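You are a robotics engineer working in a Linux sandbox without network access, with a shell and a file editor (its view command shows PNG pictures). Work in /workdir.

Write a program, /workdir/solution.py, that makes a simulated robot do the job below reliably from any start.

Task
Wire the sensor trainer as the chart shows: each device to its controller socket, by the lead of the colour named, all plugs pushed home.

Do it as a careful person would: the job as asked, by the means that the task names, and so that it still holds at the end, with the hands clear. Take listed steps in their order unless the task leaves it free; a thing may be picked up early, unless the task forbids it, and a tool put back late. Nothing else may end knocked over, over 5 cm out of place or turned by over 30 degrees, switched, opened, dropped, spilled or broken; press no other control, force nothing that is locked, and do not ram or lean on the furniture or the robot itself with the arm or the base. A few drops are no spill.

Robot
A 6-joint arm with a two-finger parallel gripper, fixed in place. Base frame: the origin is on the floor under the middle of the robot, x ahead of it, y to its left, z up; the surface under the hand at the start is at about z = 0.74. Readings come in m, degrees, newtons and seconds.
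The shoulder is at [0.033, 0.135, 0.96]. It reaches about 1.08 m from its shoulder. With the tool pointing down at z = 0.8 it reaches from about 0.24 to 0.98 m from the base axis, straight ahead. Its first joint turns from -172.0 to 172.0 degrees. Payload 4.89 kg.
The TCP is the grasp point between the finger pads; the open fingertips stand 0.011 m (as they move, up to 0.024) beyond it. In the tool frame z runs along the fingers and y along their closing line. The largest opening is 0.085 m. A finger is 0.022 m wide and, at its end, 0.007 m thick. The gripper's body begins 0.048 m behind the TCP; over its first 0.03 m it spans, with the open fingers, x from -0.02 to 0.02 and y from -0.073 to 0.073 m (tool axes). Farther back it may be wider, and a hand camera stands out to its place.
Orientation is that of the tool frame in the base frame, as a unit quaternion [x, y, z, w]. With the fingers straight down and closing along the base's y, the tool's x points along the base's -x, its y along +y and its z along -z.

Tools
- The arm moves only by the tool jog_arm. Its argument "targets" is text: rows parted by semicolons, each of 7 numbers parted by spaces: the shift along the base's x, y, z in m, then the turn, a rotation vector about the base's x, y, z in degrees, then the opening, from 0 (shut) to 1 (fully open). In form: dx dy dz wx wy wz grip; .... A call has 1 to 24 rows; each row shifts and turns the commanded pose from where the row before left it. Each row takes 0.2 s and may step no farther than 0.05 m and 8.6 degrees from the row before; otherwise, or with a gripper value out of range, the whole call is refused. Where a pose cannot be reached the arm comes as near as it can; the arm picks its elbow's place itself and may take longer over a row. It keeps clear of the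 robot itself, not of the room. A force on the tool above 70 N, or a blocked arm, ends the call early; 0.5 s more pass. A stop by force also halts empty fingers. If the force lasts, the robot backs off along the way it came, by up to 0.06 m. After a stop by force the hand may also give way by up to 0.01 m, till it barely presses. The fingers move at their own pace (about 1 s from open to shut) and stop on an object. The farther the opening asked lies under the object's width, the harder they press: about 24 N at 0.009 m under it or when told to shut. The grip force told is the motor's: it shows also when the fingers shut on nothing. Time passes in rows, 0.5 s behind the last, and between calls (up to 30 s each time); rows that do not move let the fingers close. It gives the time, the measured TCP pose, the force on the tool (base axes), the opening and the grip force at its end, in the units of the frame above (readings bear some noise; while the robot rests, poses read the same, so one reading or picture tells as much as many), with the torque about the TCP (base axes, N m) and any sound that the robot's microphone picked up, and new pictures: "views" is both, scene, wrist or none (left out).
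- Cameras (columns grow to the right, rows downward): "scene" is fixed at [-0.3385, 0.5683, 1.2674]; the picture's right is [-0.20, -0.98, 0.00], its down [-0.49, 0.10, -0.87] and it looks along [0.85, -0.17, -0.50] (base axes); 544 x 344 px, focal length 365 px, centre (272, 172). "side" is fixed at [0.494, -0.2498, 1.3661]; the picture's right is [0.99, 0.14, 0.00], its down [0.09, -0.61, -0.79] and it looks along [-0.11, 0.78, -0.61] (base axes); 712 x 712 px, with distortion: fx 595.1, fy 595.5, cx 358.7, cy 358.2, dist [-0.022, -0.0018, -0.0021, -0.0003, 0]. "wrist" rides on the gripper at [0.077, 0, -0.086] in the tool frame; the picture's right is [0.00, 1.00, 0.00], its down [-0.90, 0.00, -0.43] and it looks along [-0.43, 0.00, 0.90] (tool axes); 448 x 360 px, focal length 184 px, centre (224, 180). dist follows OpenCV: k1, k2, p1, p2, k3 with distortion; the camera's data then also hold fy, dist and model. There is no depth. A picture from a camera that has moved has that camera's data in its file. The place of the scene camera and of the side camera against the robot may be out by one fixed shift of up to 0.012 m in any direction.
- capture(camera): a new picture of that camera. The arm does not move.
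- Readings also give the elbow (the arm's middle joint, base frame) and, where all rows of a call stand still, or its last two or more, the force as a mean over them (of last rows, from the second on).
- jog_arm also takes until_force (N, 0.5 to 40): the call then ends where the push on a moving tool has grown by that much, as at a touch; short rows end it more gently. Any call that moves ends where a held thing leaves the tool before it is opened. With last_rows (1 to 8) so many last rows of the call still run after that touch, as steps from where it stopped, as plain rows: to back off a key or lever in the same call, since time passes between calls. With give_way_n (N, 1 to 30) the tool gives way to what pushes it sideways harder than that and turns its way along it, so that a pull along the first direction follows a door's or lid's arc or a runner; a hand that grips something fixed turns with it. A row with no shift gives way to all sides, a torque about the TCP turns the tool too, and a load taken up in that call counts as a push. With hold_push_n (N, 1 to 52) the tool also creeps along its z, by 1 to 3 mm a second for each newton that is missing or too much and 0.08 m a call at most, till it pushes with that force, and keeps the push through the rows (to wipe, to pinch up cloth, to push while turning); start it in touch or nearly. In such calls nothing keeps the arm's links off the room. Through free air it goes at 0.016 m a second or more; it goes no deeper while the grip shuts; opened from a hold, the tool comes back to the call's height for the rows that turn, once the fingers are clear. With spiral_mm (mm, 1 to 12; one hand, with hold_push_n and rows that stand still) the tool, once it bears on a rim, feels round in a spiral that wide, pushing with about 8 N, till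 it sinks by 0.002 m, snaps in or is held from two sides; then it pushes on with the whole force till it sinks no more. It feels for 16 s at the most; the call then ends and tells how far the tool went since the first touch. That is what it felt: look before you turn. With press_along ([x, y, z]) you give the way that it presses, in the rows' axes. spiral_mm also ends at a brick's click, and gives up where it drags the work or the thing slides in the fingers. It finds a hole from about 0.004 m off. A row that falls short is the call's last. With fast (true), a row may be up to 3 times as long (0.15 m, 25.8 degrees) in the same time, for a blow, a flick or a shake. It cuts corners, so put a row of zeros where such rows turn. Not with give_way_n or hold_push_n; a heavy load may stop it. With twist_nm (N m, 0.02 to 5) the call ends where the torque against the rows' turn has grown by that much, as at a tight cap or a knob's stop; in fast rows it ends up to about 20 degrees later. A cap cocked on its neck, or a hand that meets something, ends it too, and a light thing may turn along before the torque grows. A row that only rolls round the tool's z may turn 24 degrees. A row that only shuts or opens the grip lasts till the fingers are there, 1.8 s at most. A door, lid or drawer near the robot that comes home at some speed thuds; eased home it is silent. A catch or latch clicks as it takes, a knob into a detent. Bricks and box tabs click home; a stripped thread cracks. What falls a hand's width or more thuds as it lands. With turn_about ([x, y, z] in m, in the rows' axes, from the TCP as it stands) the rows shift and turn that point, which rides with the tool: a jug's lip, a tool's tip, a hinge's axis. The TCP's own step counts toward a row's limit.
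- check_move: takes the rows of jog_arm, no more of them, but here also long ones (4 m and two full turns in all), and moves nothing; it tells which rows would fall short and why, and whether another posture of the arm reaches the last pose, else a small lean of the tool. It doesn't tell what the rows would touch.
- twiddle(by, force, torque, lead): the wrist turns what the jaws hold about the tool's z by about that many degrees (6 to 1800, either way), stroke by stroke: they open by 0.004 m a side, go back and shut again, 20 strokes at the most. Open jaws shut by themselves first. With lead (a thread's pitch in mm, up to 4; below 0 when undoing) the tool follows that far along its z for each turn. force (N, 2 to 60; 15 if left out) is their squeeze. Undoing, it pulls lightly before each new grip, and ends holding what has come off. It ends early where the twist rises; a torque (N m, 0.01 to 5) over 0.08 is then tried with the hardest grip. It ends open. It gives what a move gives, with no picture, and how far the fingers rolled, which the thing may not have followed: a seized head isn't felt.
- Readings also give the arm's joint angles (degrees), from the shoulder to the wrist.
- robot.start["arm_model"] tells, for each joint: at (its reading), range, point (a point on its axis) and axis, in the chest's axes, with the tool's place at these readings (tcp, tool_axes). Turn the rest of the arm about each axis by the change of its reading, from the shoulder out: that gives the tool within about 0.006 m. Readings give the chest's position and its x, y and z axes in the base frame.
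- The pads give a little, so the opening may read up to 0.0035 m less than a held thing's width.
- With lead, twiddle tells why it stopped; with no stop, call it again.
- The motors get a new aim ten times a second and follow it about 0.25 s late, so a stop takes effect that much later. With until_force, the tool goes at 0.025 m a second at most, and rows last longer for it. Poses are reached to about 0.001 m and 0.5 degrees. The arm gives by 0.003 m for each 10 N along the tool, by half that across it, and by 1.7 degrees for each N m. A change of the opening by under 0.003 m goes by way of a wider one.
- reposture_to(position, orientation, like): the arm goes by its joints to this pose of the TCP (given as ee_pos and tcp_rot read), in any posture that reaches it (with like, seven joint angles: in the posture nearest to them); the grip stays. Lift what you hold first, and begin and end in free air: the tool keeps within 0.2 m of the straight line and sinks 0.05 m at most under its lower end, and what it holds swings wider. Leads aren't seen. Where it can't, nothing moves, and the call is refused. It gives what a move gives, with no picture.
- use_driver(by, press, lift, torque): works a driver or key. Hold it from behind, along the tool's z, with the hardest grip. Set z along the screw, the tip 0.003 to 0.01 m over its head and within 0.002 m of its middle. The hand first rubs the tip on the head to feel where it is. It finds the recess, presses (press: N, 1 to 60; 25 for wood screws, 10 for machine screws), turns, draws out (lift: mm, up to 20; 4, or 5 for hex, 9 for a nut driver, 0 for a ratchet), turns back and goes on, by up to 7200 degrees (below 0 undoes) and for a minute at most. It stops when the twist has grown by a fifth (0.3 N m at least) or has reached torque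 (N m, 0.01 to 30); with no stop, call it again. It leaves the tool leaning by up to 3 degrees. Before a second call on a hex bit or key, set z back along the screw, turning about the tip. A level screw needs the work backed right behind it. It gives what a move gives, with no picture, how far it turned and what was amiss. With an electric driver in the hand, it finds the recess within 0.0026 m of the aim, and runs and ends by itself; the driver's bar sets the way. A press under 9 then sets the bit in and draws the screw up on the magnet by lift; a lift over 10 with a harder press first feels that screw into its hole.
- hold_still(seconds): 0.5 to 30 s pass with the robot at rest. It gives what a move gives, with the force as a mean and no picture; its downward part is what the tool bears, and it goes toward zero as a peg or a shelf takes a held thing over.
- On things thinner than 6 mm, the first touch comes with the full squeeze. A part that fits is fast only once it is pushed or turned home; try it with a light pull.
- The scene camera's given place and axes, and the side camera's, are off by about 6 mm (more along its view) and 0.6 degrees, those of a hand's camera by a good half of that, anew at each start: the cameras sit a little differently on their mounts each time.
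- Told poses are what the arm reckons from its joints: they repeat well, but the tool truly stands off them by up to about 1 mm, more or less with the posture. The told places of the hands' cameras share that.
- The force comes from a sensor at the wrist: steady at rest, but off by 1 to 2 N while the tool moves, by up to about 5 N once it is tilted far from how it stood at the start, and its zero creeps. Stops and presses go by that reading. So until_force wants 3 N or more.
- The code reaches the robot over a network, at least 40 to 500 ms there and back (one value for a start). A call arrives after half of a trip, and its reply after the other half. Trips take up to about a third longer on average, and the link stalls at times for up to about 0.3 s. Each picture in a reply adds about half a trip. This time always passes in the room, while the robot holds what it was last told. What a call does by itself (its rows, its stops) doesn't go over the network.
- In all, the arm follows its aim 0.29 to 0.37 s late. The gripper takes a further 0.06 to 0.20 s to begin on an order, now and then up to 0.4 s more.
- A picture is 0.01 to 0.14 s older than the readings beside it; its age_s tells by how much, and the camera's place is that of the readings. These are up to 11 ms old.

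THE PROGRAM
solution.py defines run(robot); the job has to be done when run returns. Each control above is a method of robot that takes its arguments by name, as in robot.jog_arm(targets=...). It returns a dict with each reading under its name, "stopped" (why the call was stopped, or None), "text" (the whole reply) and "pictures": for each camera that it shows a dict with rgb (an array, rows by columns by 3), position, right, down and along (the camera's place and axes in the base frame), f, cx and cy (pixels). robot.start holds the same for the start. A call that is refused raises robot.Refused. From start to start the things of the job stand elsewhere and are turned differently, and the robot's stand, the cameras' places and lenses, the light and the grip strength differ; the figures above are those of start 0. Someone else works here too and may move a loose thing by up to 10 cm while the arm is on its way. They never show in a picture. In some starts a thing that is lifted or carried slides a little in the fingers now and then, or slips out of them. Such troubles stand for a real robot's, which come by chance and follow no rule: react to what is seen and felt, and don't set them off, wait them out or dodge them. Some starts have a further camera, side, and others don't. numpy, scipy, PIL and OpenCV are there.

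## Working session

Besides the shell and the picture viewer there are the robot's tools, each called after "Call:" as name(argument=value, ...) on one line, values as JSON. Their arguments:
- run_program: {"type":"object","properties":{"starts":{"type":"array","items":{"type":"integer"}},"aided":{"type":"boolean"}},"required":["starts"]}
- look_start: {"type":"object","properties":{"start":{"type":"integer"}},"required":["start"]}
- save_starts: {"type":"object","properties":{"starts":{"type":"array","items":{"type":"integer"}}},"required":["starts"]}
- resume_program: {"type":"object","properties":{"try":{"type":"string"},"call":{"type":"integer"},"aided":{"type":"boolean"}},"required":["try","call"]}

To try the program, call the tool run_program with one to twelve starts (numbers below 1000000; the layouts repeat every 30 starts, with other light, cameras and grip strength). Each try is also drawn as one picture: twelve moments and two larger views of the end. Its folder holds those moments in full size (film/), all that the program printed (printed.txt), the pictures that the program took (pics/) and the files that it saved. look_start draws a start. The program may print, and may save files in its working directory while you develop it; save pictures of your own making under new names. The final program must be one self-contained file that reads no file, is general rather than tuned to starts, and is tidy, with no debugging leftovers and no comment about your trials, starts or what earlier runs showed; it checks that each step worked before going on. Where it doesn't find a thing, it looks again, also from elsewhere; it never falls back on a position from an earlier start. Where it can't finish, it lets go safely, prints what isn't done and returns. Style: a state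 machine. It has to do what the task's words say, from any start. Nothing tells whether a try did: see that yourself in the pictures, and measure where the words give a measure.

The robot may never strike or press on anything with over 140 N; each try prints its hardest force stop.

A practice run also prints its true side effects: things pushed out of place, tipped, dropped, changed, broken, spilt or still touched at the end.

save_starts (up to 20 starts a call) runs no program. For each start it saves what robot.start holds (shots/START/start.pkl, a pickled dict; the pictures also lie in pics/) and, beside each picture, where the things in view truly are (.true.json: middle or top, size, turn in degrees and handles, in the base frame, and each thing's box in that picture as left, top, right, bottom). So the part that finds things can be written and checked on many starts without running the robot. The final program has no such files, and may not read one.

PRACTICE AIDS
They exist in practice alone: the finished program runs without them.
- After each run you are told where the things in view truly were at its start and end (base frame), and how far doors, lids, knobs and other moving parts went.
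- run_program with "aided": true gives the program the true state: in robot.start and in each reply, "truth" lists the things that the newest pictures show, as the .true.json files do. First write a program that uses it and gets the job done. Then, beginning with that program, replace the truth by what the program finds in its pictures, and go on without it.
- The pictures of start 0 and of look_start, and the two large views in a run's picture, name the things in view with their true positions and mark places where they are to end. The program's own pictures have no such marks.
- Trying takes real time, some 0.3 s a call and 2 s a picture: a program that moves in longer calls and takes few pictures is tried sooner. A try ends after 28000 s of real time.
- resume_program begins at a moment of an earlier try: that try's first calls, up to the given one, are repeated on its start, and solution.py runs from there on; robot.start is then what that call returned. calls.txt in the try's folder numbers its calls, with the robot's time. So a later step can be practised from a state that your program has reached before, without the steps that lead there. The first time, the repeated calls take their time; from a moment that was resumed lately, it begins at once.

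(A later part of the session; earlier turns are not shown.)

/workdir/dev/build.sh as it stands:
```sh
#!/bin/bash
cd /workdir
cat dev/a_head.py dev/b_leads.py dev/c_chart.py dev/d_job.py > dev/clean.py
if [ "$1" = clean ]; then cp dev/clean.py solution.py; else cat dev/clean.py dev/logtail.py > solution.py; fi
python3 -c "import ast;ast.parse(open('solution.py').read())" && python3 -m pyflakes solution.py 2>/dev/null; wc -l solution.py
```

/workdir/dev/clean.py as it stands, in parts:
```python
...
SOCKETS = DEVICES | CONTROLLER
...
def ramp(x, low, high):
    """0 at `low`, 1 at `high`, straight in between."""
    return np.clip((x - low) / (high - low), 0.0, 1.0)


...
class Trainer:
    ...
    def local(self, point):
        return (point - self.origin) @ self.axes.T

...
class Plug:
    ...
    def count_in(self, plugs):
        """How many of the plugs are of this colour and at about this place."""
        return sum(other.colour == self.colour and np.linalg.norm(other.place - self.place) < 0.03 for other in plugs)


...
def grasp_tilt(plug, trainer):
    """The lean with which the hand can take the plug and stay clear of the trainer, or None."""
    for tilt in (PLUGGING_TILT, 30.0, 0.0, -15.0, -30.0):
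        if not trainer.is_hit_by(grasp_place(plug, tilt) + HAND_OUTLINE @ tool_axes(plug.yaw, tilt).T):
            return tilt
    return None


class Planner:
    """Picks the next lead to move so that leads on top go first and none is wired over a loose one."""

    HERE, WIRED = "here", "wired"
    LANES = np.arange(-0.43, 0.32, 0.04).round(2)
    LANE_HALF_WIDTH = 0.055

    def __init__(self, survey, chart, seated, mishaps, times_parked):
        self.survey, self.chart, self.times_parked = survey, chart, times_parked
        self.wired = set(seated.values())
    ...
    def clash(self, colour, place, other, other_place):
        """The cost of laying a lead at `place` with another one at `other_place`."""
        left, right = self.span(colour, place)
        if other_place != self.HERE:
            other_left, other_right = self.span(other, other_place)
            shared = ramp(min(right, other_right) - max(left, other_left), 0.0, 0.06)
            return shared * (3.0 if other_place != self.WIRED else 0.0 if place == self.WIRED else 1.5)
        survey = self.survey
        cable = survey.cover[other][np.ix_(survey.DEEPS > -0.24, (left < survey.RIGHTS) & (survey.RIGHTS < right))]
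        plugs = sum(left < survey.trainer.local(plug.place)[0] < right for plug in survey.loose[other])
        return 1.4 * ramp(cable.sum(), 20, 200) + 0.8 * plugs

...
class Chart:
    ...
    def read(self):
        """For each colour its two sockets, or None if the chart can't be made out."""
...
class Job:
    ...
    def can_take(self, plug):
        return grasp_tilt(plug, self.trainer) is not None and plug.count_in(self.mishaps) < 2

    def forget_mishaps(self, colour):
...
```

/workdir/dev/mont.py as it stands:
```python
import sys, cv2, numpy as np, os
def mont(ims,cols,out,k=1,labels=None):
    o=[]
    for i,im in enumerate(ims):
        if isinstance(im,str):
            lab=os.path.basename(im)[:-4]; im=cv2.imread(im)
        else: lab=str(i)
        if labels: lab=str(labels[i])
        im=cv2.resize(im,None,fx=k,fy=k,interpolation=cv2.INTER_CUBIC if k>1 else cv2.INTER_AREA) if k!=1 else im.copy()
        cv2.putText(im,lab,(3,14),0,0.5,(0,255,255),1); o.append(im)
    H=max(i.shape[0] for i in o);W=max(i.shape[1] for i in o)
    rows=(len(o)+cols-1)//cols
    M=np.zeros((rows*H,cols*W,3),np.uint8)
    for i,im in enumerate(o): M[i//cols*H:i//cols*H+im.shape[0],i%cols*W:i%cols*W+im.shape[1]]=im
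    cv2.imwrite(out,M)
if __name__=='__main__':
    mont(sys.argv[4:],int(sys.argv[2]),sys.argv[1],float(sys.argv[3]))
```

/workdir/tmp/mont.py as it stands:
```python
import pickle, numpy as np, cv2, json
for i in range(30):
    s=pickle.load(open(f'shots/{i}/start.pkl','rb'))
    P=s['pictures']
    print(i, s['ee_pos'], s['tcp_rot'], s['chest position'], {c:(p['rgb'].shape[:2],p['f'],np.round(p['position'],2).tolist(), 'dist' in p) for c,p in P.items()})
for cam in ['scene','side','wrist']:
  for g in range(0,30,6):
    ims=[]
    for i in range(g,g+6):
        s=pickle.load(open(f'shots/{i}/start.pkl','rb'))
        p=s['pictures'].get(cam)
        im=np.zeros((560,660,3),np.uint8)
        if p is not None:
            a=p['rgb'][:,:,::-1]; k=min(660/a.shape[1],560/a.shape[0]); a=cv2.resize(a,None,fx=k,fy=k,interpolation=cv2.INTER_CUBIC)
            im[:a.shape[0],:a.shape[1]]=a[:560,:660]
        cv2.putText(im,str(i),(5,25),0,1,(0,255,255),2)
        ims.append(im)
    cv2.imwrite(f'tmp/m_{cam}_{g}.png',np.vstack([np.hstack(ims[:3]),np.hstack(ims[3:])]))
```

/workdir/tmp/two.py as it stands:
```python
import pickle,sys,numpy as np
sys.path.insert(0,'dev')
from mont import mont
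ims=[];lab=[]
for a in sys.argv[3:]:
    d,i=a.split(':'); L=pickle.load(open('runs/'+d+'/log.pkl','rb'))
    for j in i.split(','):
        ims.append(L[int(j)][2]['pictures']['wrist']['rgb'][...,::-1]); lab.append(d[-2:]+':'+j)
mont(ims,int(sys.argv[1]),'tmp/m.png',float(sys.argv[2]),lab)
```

```bash
cd /workdir; grep -vE "^   #|seated" runs/016_start36/trace.txt | cut -c1-110 | head -50; grep -E " plug_in | press_home " runs/016_start36/trace.txt | grep -E " hps? " | sed 's/in row.*;//' | cut -c1-170 | head -40
```

```text
   errand blue [-0.135 -0.055] -26 score 0.76 METAL SENSOR rest [-0.177 -0.071] mate None seen brrww
The blue plug met resistance on its way.
   errand blue [-0.125 -0.05 ] -9 score 0.77 METAL SENSOR rest [-0.177 -0.071] mate None seen brrww
The blue plug is in METAL SENSOR.
Lifting the white lead to BUZZER.
   errand white [ 0.178 -0.095] 3 score 0.99 BUZZER rest [ 0.186 -0.1  ] mate [ 0.126 -0.1  ] seen rrww
The white plug is in BUZZER.
   errand white [ 0.139 -0.093] 84 score 0.94 OUT 3 rest [ 0.126 -0.1  ] mate None seen rrw
The white plug is in OUT 3.
Lifting the red lead to SIGNAL LAMP.
   errand red [-0.364 -0.069] -56 score 0.94 SIGNAL LAMP rest [ 0.247 -0.1  ] mate [ 0.042 -0.1  ] seen rr
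The red plug is in SIGNAL LAMP.
   errand red [ 0.065 -0.12 ] 43 score 0.95 OUT 1 rest [ 0.042 -0.1  ] mate None seen r
The red plug is in OUT 1.
The blue plug has come out of IN 1.
   errand blue [-0.159 -0.033] -24 score 0.77 IN 1 rest [-0.101 -0.122] mate None seen b
The blue plug could not be gripped.
   errand blue [-0.162 -0.034] -24 score 0.85 IN 1 rest [-0.107 -0.127] mate None seen b
The blue plug could not be gripped.
   errand blue [-0.161 -0.034] -27 score 0.85 IN 1 rest [-0.107 -0.127] mate None seen b
Unplugging the blue lead to lay it out anew.
   errand blue [-0.186 -0.015] 0 score 1.00 IN 1 rest [-0.087 -0.109] mate [-0.177 -0.071] seen b
The blue plug slipped out of the fingers.
Lifting the blue lead to IN 1.
   errand blue [-0.143 -0.062] 43 score 0.72 IN 1 rest [-0.108 -0.121] mate [-0.177 -0.071] seen b
The blue plug is not where it seemed to be, or out of reach.
Lifting the blue lead to IN 1.
   errand blue [-0.143 -0.062] 43 score 0.71 IN 1 rest [-0.11  -0.122] mate [-0.177 -0.071] seen b
The blue plug is not where it seemed to be, or out of reach.
   errand blue [-0.143 -0.062] 46 score 0.73 None rest None mate None seen b
Drawing the blue lead into the open by its cable.
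Lifting the blue lead to IN 1.
   errand blue [-0.205 -0.04 ] -29 score 0.83 IN 1 rest [-0.108 -0.119] mate [-0.18  -0.071] seen bb
The blue plug is in IN 1.
   errand blue [-0.166 -0.09 ] 78 score 0.90 METAL SENSOR rest [-0.177 -0.071] mate None seen b
The blue plug is in METAL SENSOR.
All leads are wired as the chart shows.
   #34 plug_in t=729 (-186.6 -28.7 72.2) F(-4.6 -13.9 6.7) w14.0 hp   (-187 -20 56 y-7 t73) (-162 -11 19 y-53 t38)
   #37 plug_in t=742 (-187.7 -25.8 75.6) F(-0.6 -9.8 1.6) w14.0 hps   (-188 -20 59 y-11 t66) (-156 -11 19 y-55 t39)
   #41 plug_in t=752 (-186.8 -27.6 65.6) F(-2.8 -12.6 3.7) w14.0 hp   (-187 -17 52 y-3 t83) (-163 -11 18 y-60 t41)
   #44 plug_in t=769 (-189.0 -28.9 67.3) F(-2.5 -9.1 0.7) w13.7 hps   (-189 -19 53 y-7 t81) (-154 -11 18 y-61 t42)
   #48 plug_in t=780 (-186.8 -28.3 60.4) F(-2.3 -13.0 0.5) w13.7 hp  snap (-187 -15 48 y0 t92) (-151 -8 17 y-70 t47)
   #67 plug_in t=827 (185.4 -24.0 68.8) F(-5.2 -12.8 2.0) w14.8 hp  snap (185 -15 49 y0 t90) (138 -92 6 y82 t90)
   #83 plug_in t=864 (125.1 -24.0 69.3) F(-3.0 -12.6 1.1) w14.0 hp  snap (185 -15 49 y0 t90) (125 -15 49 y0 t90)
   #103 plug_in t=916 (247.2 -23.3 69.5) F(-2.2 -12.8 -0.4) w14.0 hp  snap (65 -119 6 y42 t90) (247 -15 49 y0 t89)
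   #119 plug_in t=952 (41.0 -23.8 69.5) F(-0.9 -12.6 -0.3) w14.0 hp  snap (41 -15 49 y0 t89) (247 -15 49 y0 t90)
   #211 plug_in t=1196 (-126.7 -27.5 71.1) F(-2.3 -13.7 5.6) w14.0 hp   (-127 -20 54 y-5 t77) (-168 -94 10 y-81 t73)
   #214 plug_in t=1215 (-130.0 -24.6 74.8) F(-0.5 -9.7 0.7) w14.0 hps   (-129 -19 57 y-11 t70) (-168 -92 11 y-73 t71)
   #218 plug_in t=1226 (-126.8 -25.9 65.0) F(-2.8 -11.1 1.1) w14.0 hp  snap (-127 -15 50 y-1 t88) (-168 -92 11 y-72 t69)
   #233 plug_in t=1263 (-186.7 -31.4 71.0) F(-0.8 -14.2 4.7) w13.7 hp   (-128 -15 50 y-2 t88) (-187 -22 55 y-140 t70)
   #236 plug_in t=1277 (-187.7 -29.4 73.9) F(-0.3 -9.1 1.1) w13.7 hps   (-128 -15 49 y-1 t89) (-188 -20 58 y-143 t69)
   #240 plug_in t=1287 (-186.8 -31.2 66.4) F(-3.7 -13.7 4.4) w14.0 hp   (-128 -15 49 y-1 t89) (-187 -19 52 y-161 t82)
   #243 plug_in t=1308 (-189.1 -30.1 68.4) F(-1.4 -9.1 0.6) w14.0 hps   (-128 -15 49 y-2 t89) (-188 -19 54 y-155 t79)
   #247 plug_in t=1318 (-186.1 -29.6 60.4) F(-3.1 -11.4 -2.4) w13.7 hp  snap (-128 -15 49 y-1 t89) (-187 -15 48 y176 t91)
   #256 press_home t=1337 (-310.8 -24.7 69.8) F(-2.2 -15.3 4.7) w14.0 hp   (-128 -15 49 y-2 t89) (-187 -15 49 y177 t91)
   #262 press_home t=1350 (-248.6 -24.1 70.3) F(-1.3 -14.7 3.0) w14.0 hp   (-128 -15 49 y-2 t89) (-187 -15 49 y177 t91)
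   #268 press_home t=1362 (-186.6 -24.5 69.6) F(-3.2 -14.9 4.5) w14.0 hp   (-128 -15 49 y-2 t89) (-187 -15 49 y178 t91)
   #274 press_home t=1374 (-126.7 -23.8 69.4) F(-2.9 -15.0 1.8) w14.0 hp   (-127 -15 49 y0 t89) (-187 -15 49 y178 t90)
   #280 press_home t=1387 (-84.7 -24.2 69.9) F(-4.3 -14.8 3.0) w14.0 hp   (-127 -15 49 y0 t90) (-187 -15 49 y178 t90)
   #286 press_home t=1400 (-0.7 -23.6 69.0) F(-3.3 -15.0 2.8) w14.0 hp   (-127 -15 49 y0 t90) (-187 -15 49 y178 t90)
   #292 press_home t=1412 (41.4 -25.2 69.7) F(-2.5 -15.1 3.8) w14.0 hp   (-127 -15 49 y0 t90) (-187 -15 49 y178 t90)
   #298 press_home t=1424 (124.9 -25.5 70.0) F(-3.7 -15.1 2.0) w14.0 hp   (-127 -15 49 y0 t90) (-187 -15 49 y178 t90)
   #304 press_home t=1436 (185.2 -24.1 69.5) F(-3.7 -15.0 2.1) w14.8 hp   (-127 -15 49 y0 t90) (-187 -15 49 y178 t90)
   #310 press_home t=1448 (247.2 -24.3 70.1) F(-4.6 -15.1 1.0) w14.0 hp   (-127 -15 49 y0 t90) (-187 -15 49 y178 t90)
```

```bash
cd /workdir; sed -n 1,36p runs/016_start36/trace.txt | sed 's/in row.*aske//' | cut -c1-170; python3 tmp/two.py 3 1.2 016_start36:2,4,5
```

```text
   #1 look_over_bench t=657 (-329.5 -95.9 228.1) F(0.2 -0.9 -0.7) w28.5 v   
   #2 look_over_bench t=659 (-59.7 -96.2 227.7) F(0.1 -1.0 0.4) w28.5 v   
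   #3 look_over_bench t=661 (209.6 -95.8 227.3) F(-0.5 -0.6 -0.6) w28.5 v   
   errand blue [-0.135 -0.055] -26 score 0.76 METAL SENSOR rest [-0.177 -0.071] mate None seen brrww
   #4 pick_up t=666 (-139.1 -62.9 81.4) F(-1.3 -1.0 0.5) w28.5 v   
   #5 grip t=667 (-135.6 -65.4 56.1) F(-0.5 -0.6 0.9) w28.5    (-134 -48 9 y-22 t80) (-127 -15 49 y0 t91)
   #6 grip t=669 (-135.3 -65.5 34.0) F(-0.5 -0.6 0.8) w28.5 u   (-132 -45 9 y-21 t77) (-127 -15 49 y0 t91)
   #7 grip t=671 (-135.1 -65.3 25.1) F(-0.6 -1.1 1.5) w28.5 u   (-132 -45 9 y-22 t78) (-127 -15 49 y0 t91)
   #8 grip t=672 (-135.0 -65.4 26.2) F(-0.6 -1.1 -0.2) w28.5    (-132 -45 9 y-22 t77) (-127 -15 49 y0 t91)
   #9 grip t=673 (-134.9 -65.5 26.2) F(-0.5 -1.1 0.1) w14.0    (-129 -46 9 y-23 t77) (-127 -15 49 y0 t91)
   #10 carry t=676 (-135.7 -70.5 67.8) F(-1.8 -1.1 -0.4) w13.7 u in row 12: the force on the tool changed by as much as was ask  (-130 -51 50 y-24 t71) (-128 -17 53 y-1 t
   #11 recover t=678 (-135.7 -70.7 67.4) F(-1.4 -0.7 -0.5) w13.7    (-130 -51 50 y-24 t71) (-127 -17 53 y-1 t80)
The blue plug met resistance on its way.
   #12 set_down t=679 (-132.0 -79.9 56.1) F(-0.8 -2.4 0.3) w14.0    (-132 -60 35 y-16 t49) (-127 -20 50 y0 t87)
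   #13 set_down t=682 (-132.0 -79.7 36.9) F(-0.2 -1.0 1.5) w14.0 u   (-132 -60 16 y-16 t49) (-127 -20 47 y0 t94)
   #14 set_down t=683 (-132.0 -79.6 36.9) F(-0.4 -0.9 0.7) w27.7    (-129 -54 10 y-25 t72) (-127 -20 47 y0 t94)
   #15 set_down t=684 (-132.0 -80.5 160.0) F(-0.3 -0.3 0.4) w27.7    (-129 -54 10 y-26 t72) (-127 -20 47 y0 t94)
   #16 inspect_sockets t=686 (169.9 -6.2 141.6) F(-0.5 -0.5 0.5) w27.7 v   
   #17 inspect_sockets t=689 (-50.8 -5.0 140.5) F(-0.5 -0.5 0.1) w27.7 v   
   #18 inspect_sockets t=691 (-249.3 -5.8 140.9) F(-0.5 -1.8 -0.1) w27.7 v   
    seated IN 4 0.81 -14.3
    seated IN 4 0.94 -14.3
    seated START BUTTON 0.80 -14.8
    seated START BUTTON 0.97 -13.3
    seated IN 2 0.94 -13.3
    seated IN 2 0.81 -14.3
    seated LIGHT SENSOR 0.93 -14.3
    seated IN 1 0.91 -18.8
    seated IN 1 0.87 -19.3
   #19 look_over_bench t=692 (-329.3 -96.1 227.8) F(-0.1 -0.8 0.1) w27.7 v   
   #20 look_over_bench t=695 (-59.9 -95.8 228.2) F(-0.0 -0.8 -0.1) w27.7 v   
   #21 look_over_bench t=697 (209.6 -95.9 227.6) F(-0.2 -0.8 -0.3) w27.7 v   
   errand blue [-0.125 -0.05 ] -9 score 0.77 METAL SENSOR rest [-0.177 -0.071] mate None seen brrww
   #22 pick_up t=702 (-126.7 -60.5 81.5) F(-1.6 -0.6 -0.1) w27.7 v   
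   #23 pick_up t=703 (-122.4 -59.1 80.5) F(-1.2 -1.1 -0.2) w27.7 v   
   #24 pick_up t=706 (-132.4 -59.6 81.3) F(-0.5 -0.5 0.2) w27.7 v   Traceback (most recent call last):
  File "/workdir/tmp/two.py", line 8, in <module>
    ims.append(L[int(j)][2]['pictures']['wrist']['rgb'][...,::-1]); lab.append(d[-2:]+':'+j)
               ~~~~~~~~~~~~~~~~~~~~~~~~^^^^^^^^^
KeyError: 'wrist'
```

```bash
cd /workdir; for d in runs/01[12]_start*; do echo -n "$(basename $d): "; grep -E "^Lifting" $d/trace.txt | sed 's/Lifting the //; s/ lead to lay it aside./(park)/; s/ lead to .*//' | tr '\n' ' '; echo; done; cat runs/01[12]_start*/trace.txt | grep "errand" | grep "mate None" | sed 's/\[ */[/g' | awk '{print}' | python3 -c "
import sys,re,collections,numpy as np
D=collections.defaultdict(list)
for l in sys.stdin:
    m=re.search(r'errand (\w+) \[(\S+) +(\S+) *\] (\S+) score (\S+) (.*) rest',l)
    D[m[1],m[6]].append((float(m[2]),float(m[3]),float(m[4])))
for k,v in D.items():
    v=np.array(v); print(k,len(v),v.min(0),np.median(v,0),v.max(0))
"
```

```text
011_start30: yellow red white blue white red green yellow 
011_start31: green white blue white white red yellow green 
011_start33: yellow red blue green yellow white red red red red red red red red red red red red red red red red red red red red red red red red red red red red red red red red red red red red red red red red 
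011_start35: red blue green yellow green white red 
011_start36: green red yellow green white blue white red 
011_start39: yellow red blue white red green green yellow 
011_start43: white red yellow green blue yellow white red 
011_start48: yellow blue white red green yellow blue 
011_start54: green yellow red blue white red green yellow 
011_start55: green red yellow yellow blue white green red 
011_start56: yellow red blue white red green yellow 
011_start58: blue white yellow red blue yellow green 
012_start32: white yellow(park) blue(park) red blue green yellow 
012_start34: yellow(park) blue(park) white red blue green yellow 
012_start37: blue white yellow(park) red green yellow 
012_start38: yellow(park) red(park) blue white red green yellow 
012_start40: yellow(park) red(park) blue white red green yellow 
012_start41: red(park) blue white green(park) yellow green red 
012_start42: green(park) red(park) yellow blue green white red 
012_start44: yellow(park) red(park) blue white red green yellow 
012_start45: yellow(park) red(park) blue white red green yellow 
012_start46: yellow(park) red(park) blue white red green yellow 
012_start47: green(park) red(park) yellow green green white(park) blue white red 
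012_start49: red(park) blue white yellow(park) green yellow red 
('blue', 'METAL SENSOR') 21 [-0.262 -0.176 -3.   ] [-0.195 -0.096 51.   ] [-1.7e-01 -7.2e-02  9.0e+01]
('white', 'OUT 3') 25 [ 0.104 -0.117  9.   ] [ 0.114 -0.099 63.   ] [ 1.54e-01 -7.40e-02  8.90e+01]
('red', 'OUT 1') 24 [ 0.04  -0.119 36.   ] [ 0.053 -0.113 47.5  ] [ 0.067 -0.1   59.   ]
('green', 'IN 4') 23 [-4.60e-02 -1.16e-01 -6.60e+01] [-1.10e-02 -1.06e-01 -5.20e+01] [ 1.00e-03 -1.02e-01 -4.80e+01]
('yellow', 'LIGHT SENSOR') 16 [-0.315 -0.12  44.   ] [-0.305  -0.1125 55.5   ] [-0.297 -0.09  72.   ]
('blue', 'IN 1') 4 [  -0.148   -0.195 -112.   ] [ -0.114   -0.1155 -83.    ] [-5.3e-02 -7.2e-02 -6.2e+01]
('yellow', 'IN 2') 8 [ -0.104  -0.128 -58.   ] [ -0.0935  -0.111  -44.    ] [ -0.075  -0.102 -27.   ]
('green', 'START BUTTON') 1 [-0.233 -0.13  57.   ] [-0.233 -0.13  57.   ] [-0.233 -0.13  57.   ]
```

```bash
cd /workdir; python3 - <<'E'
p='dev/d_job.py'; s=open(p).read()
def rep(a,b):
    global s
    assert s.count(a)==1,(s.count(a),a)
    s=s.replace(a,b)
rep('''        return grasp_tilt(plug, self.trainer) is not None and plug.count_in(self.mishaps) < 2
''','''        """Whether a loose plug is in reach, lies under no seated one and hasn't given trouble here twice."""
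        right, deep, _ = self.trainer.local(plug.place)
        covered = deep > -0.06 and any(abs(right - SOCKETS[name]) < 0.02 for name in self.seated)
        return not covered and grasp_tilt(plug, self.trainer) is not None and plug.count_in(self.mishaps) < 2
''')
open(p,'w').write(s)
p='dev/b_leads.py'; s=open(p).read()
rep('''            shared = ramp(min(right, other_right) - max(left, other_left), 0.0, 0.06)
            return shared * (3.0 if other_place != self.WIRED else 0.0 if place == self.WIRED else 1.5)
''','''            if place == other_place == self.WIRED:
                return 0.6 * (other_left < left and right < other_right)
            shared = ramp(min(right, other_right) - max(left, other_left), 0.0, 0.06)
            return shared * (1.5 if other_place == self.WIRED else 3.0)
''')
rep('''"""Picks the next lead to move so that leads on top go first and none is wired over a loose one."""''','''"""Picks the next lead to move: top ones and narrow ones first, and none is wired over a loose one."""''')
open(p,'w').write(s)
E
dev/build.sh; cat dev/chaos.py >> solution.py; awk 'length>120' dev/clean.py
```

```text
1365 solution.py
```

Call:
run_program(starts=[36,43,44,45,46,47,48,49,54,55,56,58], aided=true)

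```text
start 36: the program ran to its end; ended at 962 s after 396 calls; force stops 0; side effects: none; picture: runs/017_start36/film.png
truly, at the start (base frame, m): yellow lead middle [0.502, -0.063, 0.743]; yellow plug middle [0.618, -0.104, 0.747], turned -125.0 degrees; yellow plug middle [0.578, -0.159, 0.747], turned -124.0 degrees; green lead middle [0.495, 0.062, 0.744]; green plug middle [0.572, 0.158, 0.747], turned -54.0 degrees; green plug middle [0.611, 0.103, 0.747], turned -54.0 degrees; blue lead middle [0.542, -0.24, 0.743]; blue plug middle [0.664, -0.224, 0.747], turned -98.0 degrees; blue plug middle [0.654, -0.291, 0.747], turned -98.0 degrees; red lead middle [0.451, -0.007, 0.745]; red plug middle [0.572, 0.018, 0.748], turned -93.0 degrees; red plug middle [0.567, -0.048, 0.747], turned -97.0 degrees; white lead middle [0.452, -0.268, 0.744]; white plug middle [0.574, -0.261, 0.747], turned -104.0 degrees; white plug middle [0.56, -0.328, 0.747], turned -103.0 degrees
truly, at the end (base frame, m): yellow lead middle [0.588, 0.032, 0.774]; yellow plug middle [0.685, -0.086, 0.79], turned -89.0 degrees; yellow plug middle [0.685, 0.14, 0.79], turned 91.0 degrees; green lead middle [0.586, -0.045, 0.771]; green plug middle [0.685, 0.078, 0.79], turned -90.0 degrees; green plug middle [0.685, -0.17, 0.79], turned -90.0 degrees; blue lead middle [0.577, -0.019, 0.765]; blue plug middle [0.685, -0.044, 0.79], turned -90.0 degrees; blue plug middle [0.685, 0.016, 0.79], turned -90.0 degrees; red lead middle [0.578, -0.315, 0.771]; red plug middle [0.685, -0.212, 0.79], turned -90.0 degrees; red plug middle [0.685, -0.418, 0.79], turned -90.0 degrees; white lead middle [0.578, -0.333, 0.765]; white plug middle [0.685, -0.356, 0.79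], turned -90.0 degrees; white plug middle [0.685, -0.296, 0.79], turned -90.0 degrees; red tape gun middle [0.589, 0.394, 0.769], turned 10.0 degrees
real 1437 s; All leads are wired as the chart shows.

start 43: the program ran to its end; ended at 889 s after 357 calls; force stops 0; side effects: none; picture: runs/017_start43/film.png
truly, at the start (base frame, m): yellow lead middle [0.639, -0.002, 0.743]; yellow plug middle [0.762, 0.006, 0.747], turned -102.0 degrees; yellow plug middle [0.748, -0.06, 0.747], turned -102.0 degrees; green lead middle [0.584, 0.155, 0.743]; green plug middle [0.707, 0.154, 0.747], turned -108.0 degrees; green plug middle [0.688, 0.089, 0.747], turned -106.0 degrees; blue lead middle [0.62, -0.143, 0.743]; blue plug middle [0.736, -0.101, 0.747], turned -86.0 degrees; blue plug middle [0.741, -0.169, 0.747], turned -86.0 degrees; red lead middle [0.679, 0.159, 0.744]; red plug middle [0.798, 0.167, 0.747], turned -102.0 degrees; red plug middle [0.79, 0.1, 0.747], turned -102.0 degrees; white lead middle [0.591, -0.239, 0.743]; white plug middle [0.709, -0.275, 0.747], turned -123.0 degrees; white plug middle [0.672, -0.332, 0.747], turned -123.0 degrees
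truly, at the end (base frame, m): yellow lead middle [0.735, 0.133, 0.782]; yellow plug middle [0.835, 0.014, 0.79], turned -90.0 degrees; yellow plug middle [0.835, 0.24, 0.79], turned 90.0 degrees; green lead middle [0.737, 0.05, 0.776]; green plug middle [0.835, -0.07, 0.79], turned 90.0 degrees; green plug middle [0.835, 0.178, 0.79], turned -90.0 degrees; blue lead middle [0.72, 0.089, 0.766]; blue plug middle [0.835, 0.116, 0.79], turned -90.0 degrees; blue plug middle [0.835, 0.056, 0.79], turned -91.0 degrees; red lead middle [0.732, -0.21, 0.772]; red plug middle [0.835, -0.318, 0.79], turned -90.0 degrees; red plug middle [0.835, -0.112, 0.79], turned 91.0 degrees; white lead middle [0.727, -0.234, 0.765]; white plug middle [0.835, -0.256, 0.791], turned -90.0 degrees; white plug middle [0.835, -0.196, 0.79], turned -90.0 degrees; red tape gun middle [0.739, 0.494, 0.769], turned 10.0 degrees
real 1331 s; All leads are wired as the chart shows.

start 44: the program ran to its end; ended at 1022 s after 402 calls; force stops 0; side effects: none; picture: runs/017_start44/film.png
truly, at the start (base frame, m): yellow lead middle [0.547, -0.058, 0.743]; yellow plug middle [0.67, -0.068, 0.747], turned -111.0 degrees; yellow plug middle [0.646, -0.132, 0.747], turned -111.0 degrees; green lead middle [0.495, 0.207, 0.743]; green plug middle [0.618, 0.199, 0.747], turned -110.0 degrees; green plug middle [0.595, 0.135, 0.747], turned -110.0 degrees; blue lead middle [0.596, -0.245, 0.743]; blue plug middle [0.709, -0.196, 0.747], turned -82.0 degrees; blue plug middle [0.718, -0.263, 0.747], turned -82.0 degrees; red lead middle [0.479, 0.059, 0.743]; red plug middle [0.601, 0.044, 0.747], turned -113.0 degrees; red plug middle [0.575, -0.019, 0.747], turned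 -113.0 degrees; white lead middle [0.608, -0.451, 0.743]; white plug middle [0.694, -0.362, 0.747], turned -60.0 degrees; white plug middle [0.728, -0.421, 0.747], turned -60.0 degrees; wiring chart middle [0.957, -0.194, 0.873], turned -96.0 degrees
truly, at the end (base frame, m): yellow lead middle [0.631, 0.075, 0.772]; yellow plug middle [0.735, 0.19, 0.79], turned -90.0 degrees; yellow plug middle [0.735, -0.036, 0.79], turned -90.0 degrees; green lead middle [0.64, 0.001, 0.77]; green plug middle [0.735, -0.12, 0.79], turned 89.0 degrees; green plug middle [0.735, 0.128, 0.79], turned -90.0 degrees; blue lead middle [0.626, 0.031, 0.766]; blue plug middle [0.735, 0.007, 0.79], turned -91.0 degrees; blue plug middle [0.735, 0.066, 0.79], turned -90.0 degrees; red lead middle [0.628, -0.266, 0.77]; red plug middle [0.735, -0.162, 0.79], turned -90.0 degrees; red plug middle [0.735, -0.368, 0.79], turned -90.0 degrees; white lead middle [0.621, -0.278, 0.764]; white plug middle [0.735, -0.246, 0.79], turned -90.0 degrees; white plug middle [0.735, -0.305, 0.79], turned -91.0 degrees; red tape gun middle [0.639, 0.444, 0.769], turned 10.0 degrees
real 1439 s; All leads are wired as the chart shows.

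start 45: the program ran to its end; ended at 1026 s after 377 calls; force stops 0; side effects: none; picture: runs/017_start45/film.png
truly, at the start (base frame, m): yellow lead middle [0.581, -0.105, 0.743]; yellow plug middle [0.698, -0.068, 0.747], turned -88.0 degrees; yellow plug middle [0.7, -0.136, 0.747], turned -88.0 degrees; green lead middle [0.636, 0.208, 0.743]; green plug middle [0.752, 0.25, 0.747], turned -86.0 degrees; green plug middle [0.757, 0.183, 0.747], turned -86.0 degrees; blue lead middle [0.585, -0.22, 0.743]; blue plug middle [0.705, -0.196, 0.747], turned -94.0 degrees; blue plug middle [0.7, -0.264, 0.747], turned -94.0 degrees; red lead middle [0.636, 0.095, 0.743]; red plug middle [0.757, 0.115, 0.747], turned -97.0 degrees; red plug middle [0.749, 0.047, 0.747], turned -97.0 degrees; white lead middle [0.653, -0.373, 0.743]; white plug middle [0.775, -0.363, 0.747], turned -101.0 degrees; white plug middle [0.762, -0.43, 0.747], turned -101.0 degrees
truly, at the end (base frame, m): yellow lead middle [0.681, 0.077, 0.771]; yellow plug middle [0.785, 0.19, 0.79], turned -90.0 degrees; yellow plug middle [0.785, -0.036, 0.79], turned -90.0 degrees; green lead middle [0.686, 0.008, 0.775]; green plug middle [0.785, -0.12, 0.79], turned -90.0 degrees; green plug middle [0.785, 0.128, 0.79], turned 90.0 degrees; blue lead middle [0.67, 0.032, 0.764]; blue plug middle [0.785, 0.066, 0.79], turned -90.0 degrees; blue plug middle [0.785, 0.006, 0.79], turned -90.0 degrees; red lead middle [0.678, -0.266, 0.77]; red plug middle [0.785, -0.162, 0.791], turned -89.0 degrees; red plug middle [0.785, -0.368, 0.79], turned -90.0 degrees; white lead middle [0.67, -0.278, 0.764]; white plug middle [0.785, -0.246, 0.79], turned -90.0 degrees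; white plug middle [0.785, -0.306, 0.79], turned -89.0 degrees; red tape gun middle [0.689, 0.444, 0.769], turned 10.0 degrees
real 1469 s; All leads are wired as the chart shows.

start 46: the program ran to its end; ended at 851 s after 324 calls; force stops 0; side effects: none; picture: runs/017_start46/film.png
truly, at the start (base frame, m): yellow lead middle [0.679, -0.023, 0.743]; yellow plug middle [0.8, 0.002, 0.747], turned -95.0 degrees; yellow plug middle [0.795, -0.066, 0.747], turned -95.0 degrees; green lead middle [0.641, 0.274, 0.743]; green plug middle [0.764, 0.269, 0.747], turned -108.0 degrees; green plug middle [0.743, 0.205, 0.747], turned -108.0 degrees; blue lead middle [0.711, -0.149, 0.743]; blue plug middle [0.828, -0.11, 0.747], turned -88.0 degrees; blue plug middle [0.831, -0.178, 0.747], turned -88.0 degrees; red lead middle [0.727, 0.157, 0.743]; red plug middle [0.85, 0.154, 0.747], turned -108.0 degrees; red plug middle [0.83, 0.089, 0.747], turned -108.0 degrees; white lead middle [0.623, -0.312, 0.743]; white plug middle [0.735, -0.262, 0.747], turned -82.0 degrees; white plug middle [0.745, -0.329, 0.747], turned -82.0 degrees
truly, at the end (base frame, m): yellow lead middle [0.781, 0.127, 0.771]; yellow plug middle [0.885, 0.24, 0.79], turned -90.0 degrees; yellow plug middle [0.885, 0.014, 0.79], turned -90.0 degrees; green lead middle [0.785, 0.056, 0.771]; green plug middle [0.885, 0.178, 0.79], turned -90.0 degrees; green plug middle [0.885, -0.07, 0.79], turned -90.0 degrees; blue lead middle [0.77, 0.086, 0.764]; blue plug middle [0.885, 0.116, 0.79], turned -90.0 degrees; blue plug middle [0.885, 0.056, 0.79], turned -90.0 degrees; red lead middle [0.781, -0.21, 0.771]; red plug middle [0.885, -0.318, 0.79], turned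 -90.0 degrees; red plug middle [0.885, -0.112, 0.79], turned 90.0 degrees; white lead middle [0.77, -0.231, 0.767]; white plug middle [0.885, -0.196, 0.79], turned -90.0 degrees; white plug middle [0.885, -0.256, 0.79], turned -90.0 degrees; red tape gun middle [0.789, 0.494, 0.769], turned 10.0 degrees
real 1224 s; All leads are wired as the chart shows.

start 47: the program ran to its end; ended at 1073 s after 421 calls; force stops 0; side effects: none; picture: runs/017_start47/film.png
truly, at the start (base frame, m): yellow lead middle [0.635, 0.005, 0.743]; yellow plug middle [0.758, -0.003, 0.747], turned -109.0 degrees; yellow plug middle [0.735, -0.067, 0.747], turned -109.0 degrees; green lead middle [0.667, 0.339, 0.743]; green plug middle [0.78, 0.29, 0.747], turned -130.0 degrees; green plug middle [0.736, 0.237, 0.747], turned -130.0 degrees; blue lead middle [0.611, -0.172, 0.743]; blue plug middle [0.727, -0.127, 0.747], turned -85.0 degrees; blue plug middle [0.73, -0.195, 0.747], turned -82.0 degrees; red lead middle [0.568, 0.118, 0.743]; red plug middle [0.691, 0.125, 0.747], turned -103.0 degrees; red plug middle [0.676, 0.059, 0.747], turned -103.0 degrees; white lead middle [0.521, -0.163, 0.743]; white plug middle [0.645, -0.173, 0.748], turned -112.0 degrees; white plug middle [0.619, -0.233, 0.747], turned -106.0 degrees
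truly, at the end (base frame, m): yellow lead middle [0.696, 0.118, 0.77]; yellow plug middle [0.785, 0.014, 0.79], turned 89.0 degrees; yellow plug middle [0.785, 0.24, 0.79], turned -90.0 degrees; green lead middle [0.685, 0.063, 0.778]; green plug middle [0.784, 0.178, 0.791], turned -91.0 degrees; green plug middle [0.785, -0.07, 0.79], turned -90.0 degrees; blue lead middle [0.67, 0.076, 0.768]; blue plug middle [0.785, 0.116, 0.79], turned -90.0 degrees; blue plug middle [0.785, 0.056, 0.79], turned -90.0 degrees; red lead middle [0.678, -0.215, 0.769]; red plug middle [0.785, -0.112, 0.79], turned -90.0 degrees; red plug middle [0.785, -0.318, 0.79], turned -90.0 degrees; white lead middle [0.677, -0.232, 0.767]; white plug middle [0.785, -0.196, 0.79], turned 90.0 degrees; white plug middle [0.785, -0.256, 0.789], turned 89.0 degrees; red tape gun middle [0.689, 0.494, 0.769], turned 10.0 degrees
real 1617 s; All leads are wired as the chart shows.

start 48: the program ran to its end; ended at 775 s after 312 calls; force stops 0; side effects: none; picture: runs/017_start48/film.png
truly, at the start (base frame, m): yellow lead middle [0.694, -0.039, 0.744]; yellow plug middle [0.814, -0.007, 0.747], turned -83.0 degrees; yellow plug middle [0.809, -0.053, 0.747], turned -81.0 degrees; green lead middle [0.582, 0.14, 0.739]; green plug middle [0.702, 0.16, 0.747], turned -96.0 degrees; green plug middle [0.695, 0.093, 0.747], turned -96.0 degrees; blue lead middle [0.656, -0.168, 0.743]; blue plug middle [0.778, -0.147, 0.747], turned -96.0 degrees; blue plug middle [0.77, -0.215, 0.747], turned -96.0 degrees; red lead middle [0.745, 0.036, 0.743]; red plug middle [0.841, 0.114, 0.747], turned -66.0 degrees; red plug middle [0.865, 0.051, 0.747], turned -68.0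 degrees; white lead middle [0.677, -0.268, 0.743]; white plug middle [0.799, -0.256, 0.747], turned -100.0 degrees; white plug middle [0.787, -0.323, 0.747], turned -100.0 degrees
truly, at the end (base frame, m): yellow lead middle [0.784, 0.118, 0.766]; yellow plug middle [0.885, 0.24, 0.79], turned -90.0 degrees; yellow plug middle [0.885, 0.015, 0.791], turned -90.0 degrees; green lead middle [0.788, 0.061, 0.769]; green plug middle [0.885, 0.179, 0.79], turned -91.0 degrees; green plug middle [0.885, -0.069, 0.79], turned -91.0 degrees; blue lead middle [0.772, 0.107, 0.766]; blue plug middle [0.885, 0.117, 0.79], turned -91.0 degrees; blue plug middle [0.885, 0.057, 0.79], turned -91.0 degrees; red lead middle [0.783, -0.208, 0.774]; red plug middle [0.885, -0.317, 0.79], turned -91.0 degrees; red plug middle [0.885, -0.112, 0.79], turned 90.0 degrees; white lead middle [0.77, -0.228, 0.766]; white plug middle [0.885, -0.196, 0.79], turned -90.0 degrees; white plug middle [0.885, -0.255, 0.79], turned -91.0 degrees; red tape gun middle [0.789, 0.494, 0.769], turned 10.0 degrees
real 1158 s; All leads are wired as the chart shows.

start 49: the program ran to its end; ended at 802 s after 340 calls; force stops 0; side effects: none; picture: runs/017_start49/film.png
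truly, at the start (base frame, m): yellow lead middle [0.585, -0.058, 0.743]; yellow plug middle [0.687, 0.011, 0.747], turned -72.0 degrees; yellow plug middle [0.708, -0.054, 0.747], turned -72.0 degrees; green lead middle [0.513, 0.216, 0.743]; green plug middle [0.633, 0.243, 0.747], turned -94.0 degrees; green plug middle [0.629, 0.175, 0.747], turned -94.0 degrees; blue lead middle [0.514, -0.116, 0.744]; blue plug middle [0.639, -0.107, 0.748], turned -97.0 degrees; blue plug middle [0.621, -0.171, 0.747], turned -103.0 degrees; red lead middle [0.6, 0.114, 0.743]; red plug middle [0.704, 0.185, 0.747], turned -77.0 degrees; red plug middle [0.719, 0.119, 0.747], turned -77.0 degrees; white lead middle [0.525, -0.3, 0.743]; white plug middle [0.626, -0.231, 0.747], turned -71.0 degrees; white plug middle [0.648, -0.295, 0.747], turned -71.0 degrees; wiring chart middle [0.94, -0.017, 0.873], turned -88.0 degrees
truly, at the end (base frame, m): yellow lead middle [0.635, 0.132, 0.773]; yellow plug middle [0.735, 0.014, 0.79], turned -91.0 degrees; yellow plug middle [0.735, 0.24, 0.79], turned 90.0 degrees; green lead middle [0.637, 0.056, 0.766]; green plug middle [0.735, 0.178, 0.79], turned -91.0 degrees; green plug middle [0.735, -0.07, 0.79], turned -91.0 degrees; blue lead middle [0.62, 0.08, 0.767]; blue plug middle [0.735, 0.116, 0.79], turned -90.0 degrees; blue plug middle [0.735, 0.056, 0.791], turned -90.0 degrees; red lead middle [0.63, -0.223, 0.767]; red plug middle [0.735, -0.112, 0.79], turned -90.0 degrees; red plug middle [0.735, -0.318, 0.79], turned -90.0 degrees; white lead middle [0.626, -0.224, 0.766]; white plug middle [0.735, -0.256, 0.79], turned -90.0 degrees; white plug middle [0.735, -0.196, 0.79], turned -91.0 degrees; wiring chart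 middle [0.94, -0.017, 0.873], turned -88.0 degrees
real 1220 s; All leads are wired as the chart shows.

start 54: the program ran to its end; ended at 1095 s after 453 calls; force stops 0; side effects: none; picture: runs/017_start54/film.png
truly, at the start (base frame, m): yellow lead middle [0.387, 0.451, 0.744]; yellow plug middle [0.49, 0.518, 0.748], turned -72.0 degrees; yellow plug middle [0.511, 0.453, 0.747], turned -73.0 degrees; green lead middle [0.189, 0.683, 0.743]; green plug middle [0.281, 0.765, 0.747], turned -64.0 degrees; green plug middle [0.31, 0.704, 0.747], turned -64.0 degrees; blue lead middle [0.519, 0.354, 0.743]; blue plug middle [0.592, 0.453, 0.747], turned -52.0 degrees; blue plug middle [0.634, 0.4, 0.747], turned -52.0 degrees; red lead middle [0.401, 0.53, 0.743]; red plug middle [0.386, 0.651, 0.747], turned -9.0 degrees; red plug middle [0.453, 0.641, 0.747], turned -9.0 degrees; white lead middle [0.632, 0.205, 0.743]; white plug middle [0.684, 0.317, 0.747], turned -41.0 degrees; white plug middle [0.735, 0.272, 0.747], turned -41.0 degrees
truly, at the end (base frame, m): yellow lead middle [0.358, 0.606, 0.77]; yellow plug middle [0.35, 0.76, 0.79], turned -45.0 degrees; yellow plug middle [0.51, 0.6, 0.79], turned -45.0 degrees; green lead middle [0.411, 0.56, 0.769]; green plug middle [0.394, 0.716, 0.79], turned -45.0 degrees; green plug middle [0.569, 0.541, 0.79], turned -45.0 degrees; blue lead middle [0.388, 0.57, 0.763]; blue plug middle [0.48, 0.63, 0.789], turned -45.0 degrees; blue plug middle [0.438, 0.672, 0.79], turned -45.0 degrees; red lead middle [0.596, 0.365, 0.766]; red plug middle [0.599, 0.511, 0.79], turned -44.0 degrees; red plug middle [0.744, 0.365, 0.79], turned -45.0 degrees; white lead middle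 [0.604, 0.364, 0.767]; white plug middle [0.701, 0.409, 0.79], turned -45.0 degrees; white plug middle [0.658, 0.451, 0.791], turned -45.0 degrees; red tape gun middle [0.103, 0.872, 0.769], turned 55.0 degrees
real 1626 s; All leads are wired as the chart shows.

start 55: the program ran to its end; ended at 1020 s after 372 calls; force stops 0; side effects: none; picture: runs/017_start55/film.png
truly, at the start (base frame, m): yellow lead middle [0.566, -0.151, 0.745]; yellow plug middle [0.648, -0.063, 0.747], turned -57.0 degrees; yellow plug middle [0.685, -0.12, 0.747], turned -57.0 degrees; green lead middle [0.541, 0.233, 0.743]; green plug middle [0.664, 0.225, 0.747], turned -110.0 degrees; green plug middle [0.641, 0.161, 0.747], turned -110.0 degrees; blue lead middle [0.59, -0.143, 0.743]; blue plug middle [0.707, -0.183, 0.747], turned -125.0 degrees; blue plug middle [0.668, -0.239, 0.747], turned -125.0 degrees; red lead middle [0.527, 0.038, 0.743]; red plug middle [0.648, 0.058, 0.747], turned -97.0 degrees; red plug middle [0.64, -0.009, 0.747], turned -97.0 degrees; white lead middle [0.426, -0.26, 0.738]; white plug middle [0.542, -0.22, 0.747], turned -86.0 degrees; white plug middle [0.546, -0.287, 0.747], turned -86.0 degrees
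truly, at the end (base frame, m): yellow lead middle [0.634, 0.07, 0.772]; yellow plug middle [0.735, -0.036, 0.79], turned 91.0 degrees; yellow plug middle [0.735, 0.19, 0.79], turned -90.0 degrees; green lead middle [0.635, 0.005, 0.771]; green plug middle [0.735, 0.128, 0.79], turned -90.0 degrees; green plug middle [0.735, -0.12, 0.79], turned -90.0 degrees; blue lead middle [0.627, 0.027, 0.765]; blue plug middle [0.735, 0.006, 0.79], turned -90.0 degrees; blue plug middle [0.735, 0.066, 0.791], turned -89.0 degrees; red lead middle [0.63, -0.263, 0.766]; red plug middle [0.735, -0.162, 0.79], turned -90.0 degrees; red plug middle [0.735, -0.368, 0.79], turned -90.0 degrees; white lead middle [0.635, -0.27, 0.766]; white plug middle [0.735, -0.306, 0.79], turned -90.0 degrees; white plug middle [0.735, -0.246, 0.79], turned -90.0 degrees; red tape gun middle [0.639, 0.444, 0.769], turned 10.0 degrees
real 1437 s; All leads are wired as the chart shows.

start 56: the program ran to its end; ended at 986 s after 347 calls; force stops 0; side effects: none; picture: runs/017_start56/film.png
truly, at the start (base frame, m): yellow lead middle [0.517, 0.014, 0.743]; yellow plug middle [0.639, 0.002, 0.747], turned -112.0 degrees; yellow plug middle [0.615, -0.061, 0.747], turned -112.0 degrees; green lead middle [0.451, 0.158, 0.743]; green plug middle [0.53, 0.229, 0.747], turned -74.0 degrees; green plug middle [0.585, 0.184, 0.747], turned -70.0 degrees; blue lead middle [0.482, -0.177, 0.743]; blue plug middle [0.599, -0.138, 0.747], turned -88.0 degrees; blue plug middle [0.602, -0.206, 0.747], turned -88.0 degrees; red lead middle [0.465, 0.123, 0.745]; red plug middle [0.59, 0.13, 0.747], turned -103.0 degrees; red plug middle [0.569, 0.06, 0.747], turned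 -104.0 degrees; white lead middle [0.513, -0.32, 0.743]; white plug middle [0.631, -0.286, 0.747], turned -89.0 degrees; white plug middle [0.632, -0.353, 0.747], turned -89.0 degrees
truly, at the end (base frame, m): yellow lead middle [0.58, 0.119, 0.779]; yellow plug middle [0.685, 0.24, 0.79], turned -89.0 degrees; yellow plug middle [0.685, 0.014, 0.79], turned -90.0 degrees; green lead middle [0.587, 0.055, 0.765]; green plug middle [0.685, 0.178, 0.79], turned -90.0 degrees; green plug middle [0.685, -0.07, 0.79], turned -90.0 degrees; blue lead middle [0.583, 0.101, 0.772]; blue plug middle [0.685, 0.056, 0.79], turned -90.0 degrees; blue plug middle [0.685, 0.116, 0.79], turned -90.0 degrees; red lead middle [0.58, -0.216, 0.766]; red plug middle [0.685, -0.112, 0.79], turned -89.0 degrees; red plug middle [0.685, -0.318, 0.79], turned -90.0 degrees; white lead middle [0.583, -0.223, 0.77]; white plug middle [0.685, -0.256, 0.79], turned -90.0 degrees; white plug middle [0.685, -0.196, 0.79], turned -90.0 degrees; red tape gun middle [0.589, 0.494, 0.769], turned 10.0 degrees
real 1376 s; All leads are wired as the chart shows.

start 58: the program ran to its end; ended at 1138 s after 387 calls; force stops 0; side effects: none; picture: runs/017_start58/film.png
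truly, at the start (base frame, m): yellow lead middle [0.482, 0.033, 0.743]; yellow plug middle [0.6, 0.069, 0.748], turned -88.0 degrees; yellow plug middle [0.6, 0.002, 0.747], turned -89.0 degrees; green lead middle [0.519, 0.417, 0.743]; green plug middle [0.632, 0.369, 0.747], turned -129.0 degrees; green plug middle [0.589, 0.316, 0.747], turned -129.0 degrees; blue lead middle [0.556, -0.038, 0.746]; blue plug middle [0.671, 0.002, 0.747], turned -91.0 degrees; blue plug middle [0.67, -0.066, 0.747], turned -91.0 degrees; red lead middle [0.564, 0.04, 0.744]; red plug middle [0.64, 0.137, 0.747], turned -54.0 degrees; red plug middle [0.679, 0.082, 0.747], turned -54.0 degrees; white lead middle [0.428, -0.058, 0.743]; white plug middle [0.553, -0.077, 0.747], turned -111.0 degrees; white plug middle [0.519, -0.135, 0.747], turned -115.0 degrees; wiring chart middle [0.949, 0.017, 0.873], turned -90.0 degrees
truly, at the end (base frame, m): yellow lead middle [0.582, 0.221, 0.771]; yellow plug middle [0.685, 0.34, 0.79], turned -90.0 degrees; yellow plug middle [0.685, 0.114, 0.79], turned -90.0 degrees; green lead middle [0.59, 0.151, 0.769]; green plug middle [0.685, 0.03, 0.79], turned 90.0 degrees; green plug middle [0.685, 0.278, 0.79], turned -90.0 degrees; blue lead middle [0.583, 0.188, 0.765]; blue plug middle [0.685, 0.156, 0.79], turned -89.0 degrees; blue plug middle [0.685, 0.216, 0.79], turned -90.0 degrees; red lead middle [0.583, -0.11, 0.775]; red plug middle [0.685, -0.218, 0.79], turned -90.0 degrees; red plug middle [0.685, -0.012, 0.79], turned 91.0 degrees; white lead middle [0.57, -0.129, 0.766]; white plug middle [0.685, -0.096, 0.79], turned -90.0 degrees; white plug middle [0.685, -0.156, 0.79], turned -90.0 degrees; red tape gun middle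 [0.589, 0.594, 0.769], turned 10.0 degrees
real 1515 s; All leads are wired as the chart shows.
```

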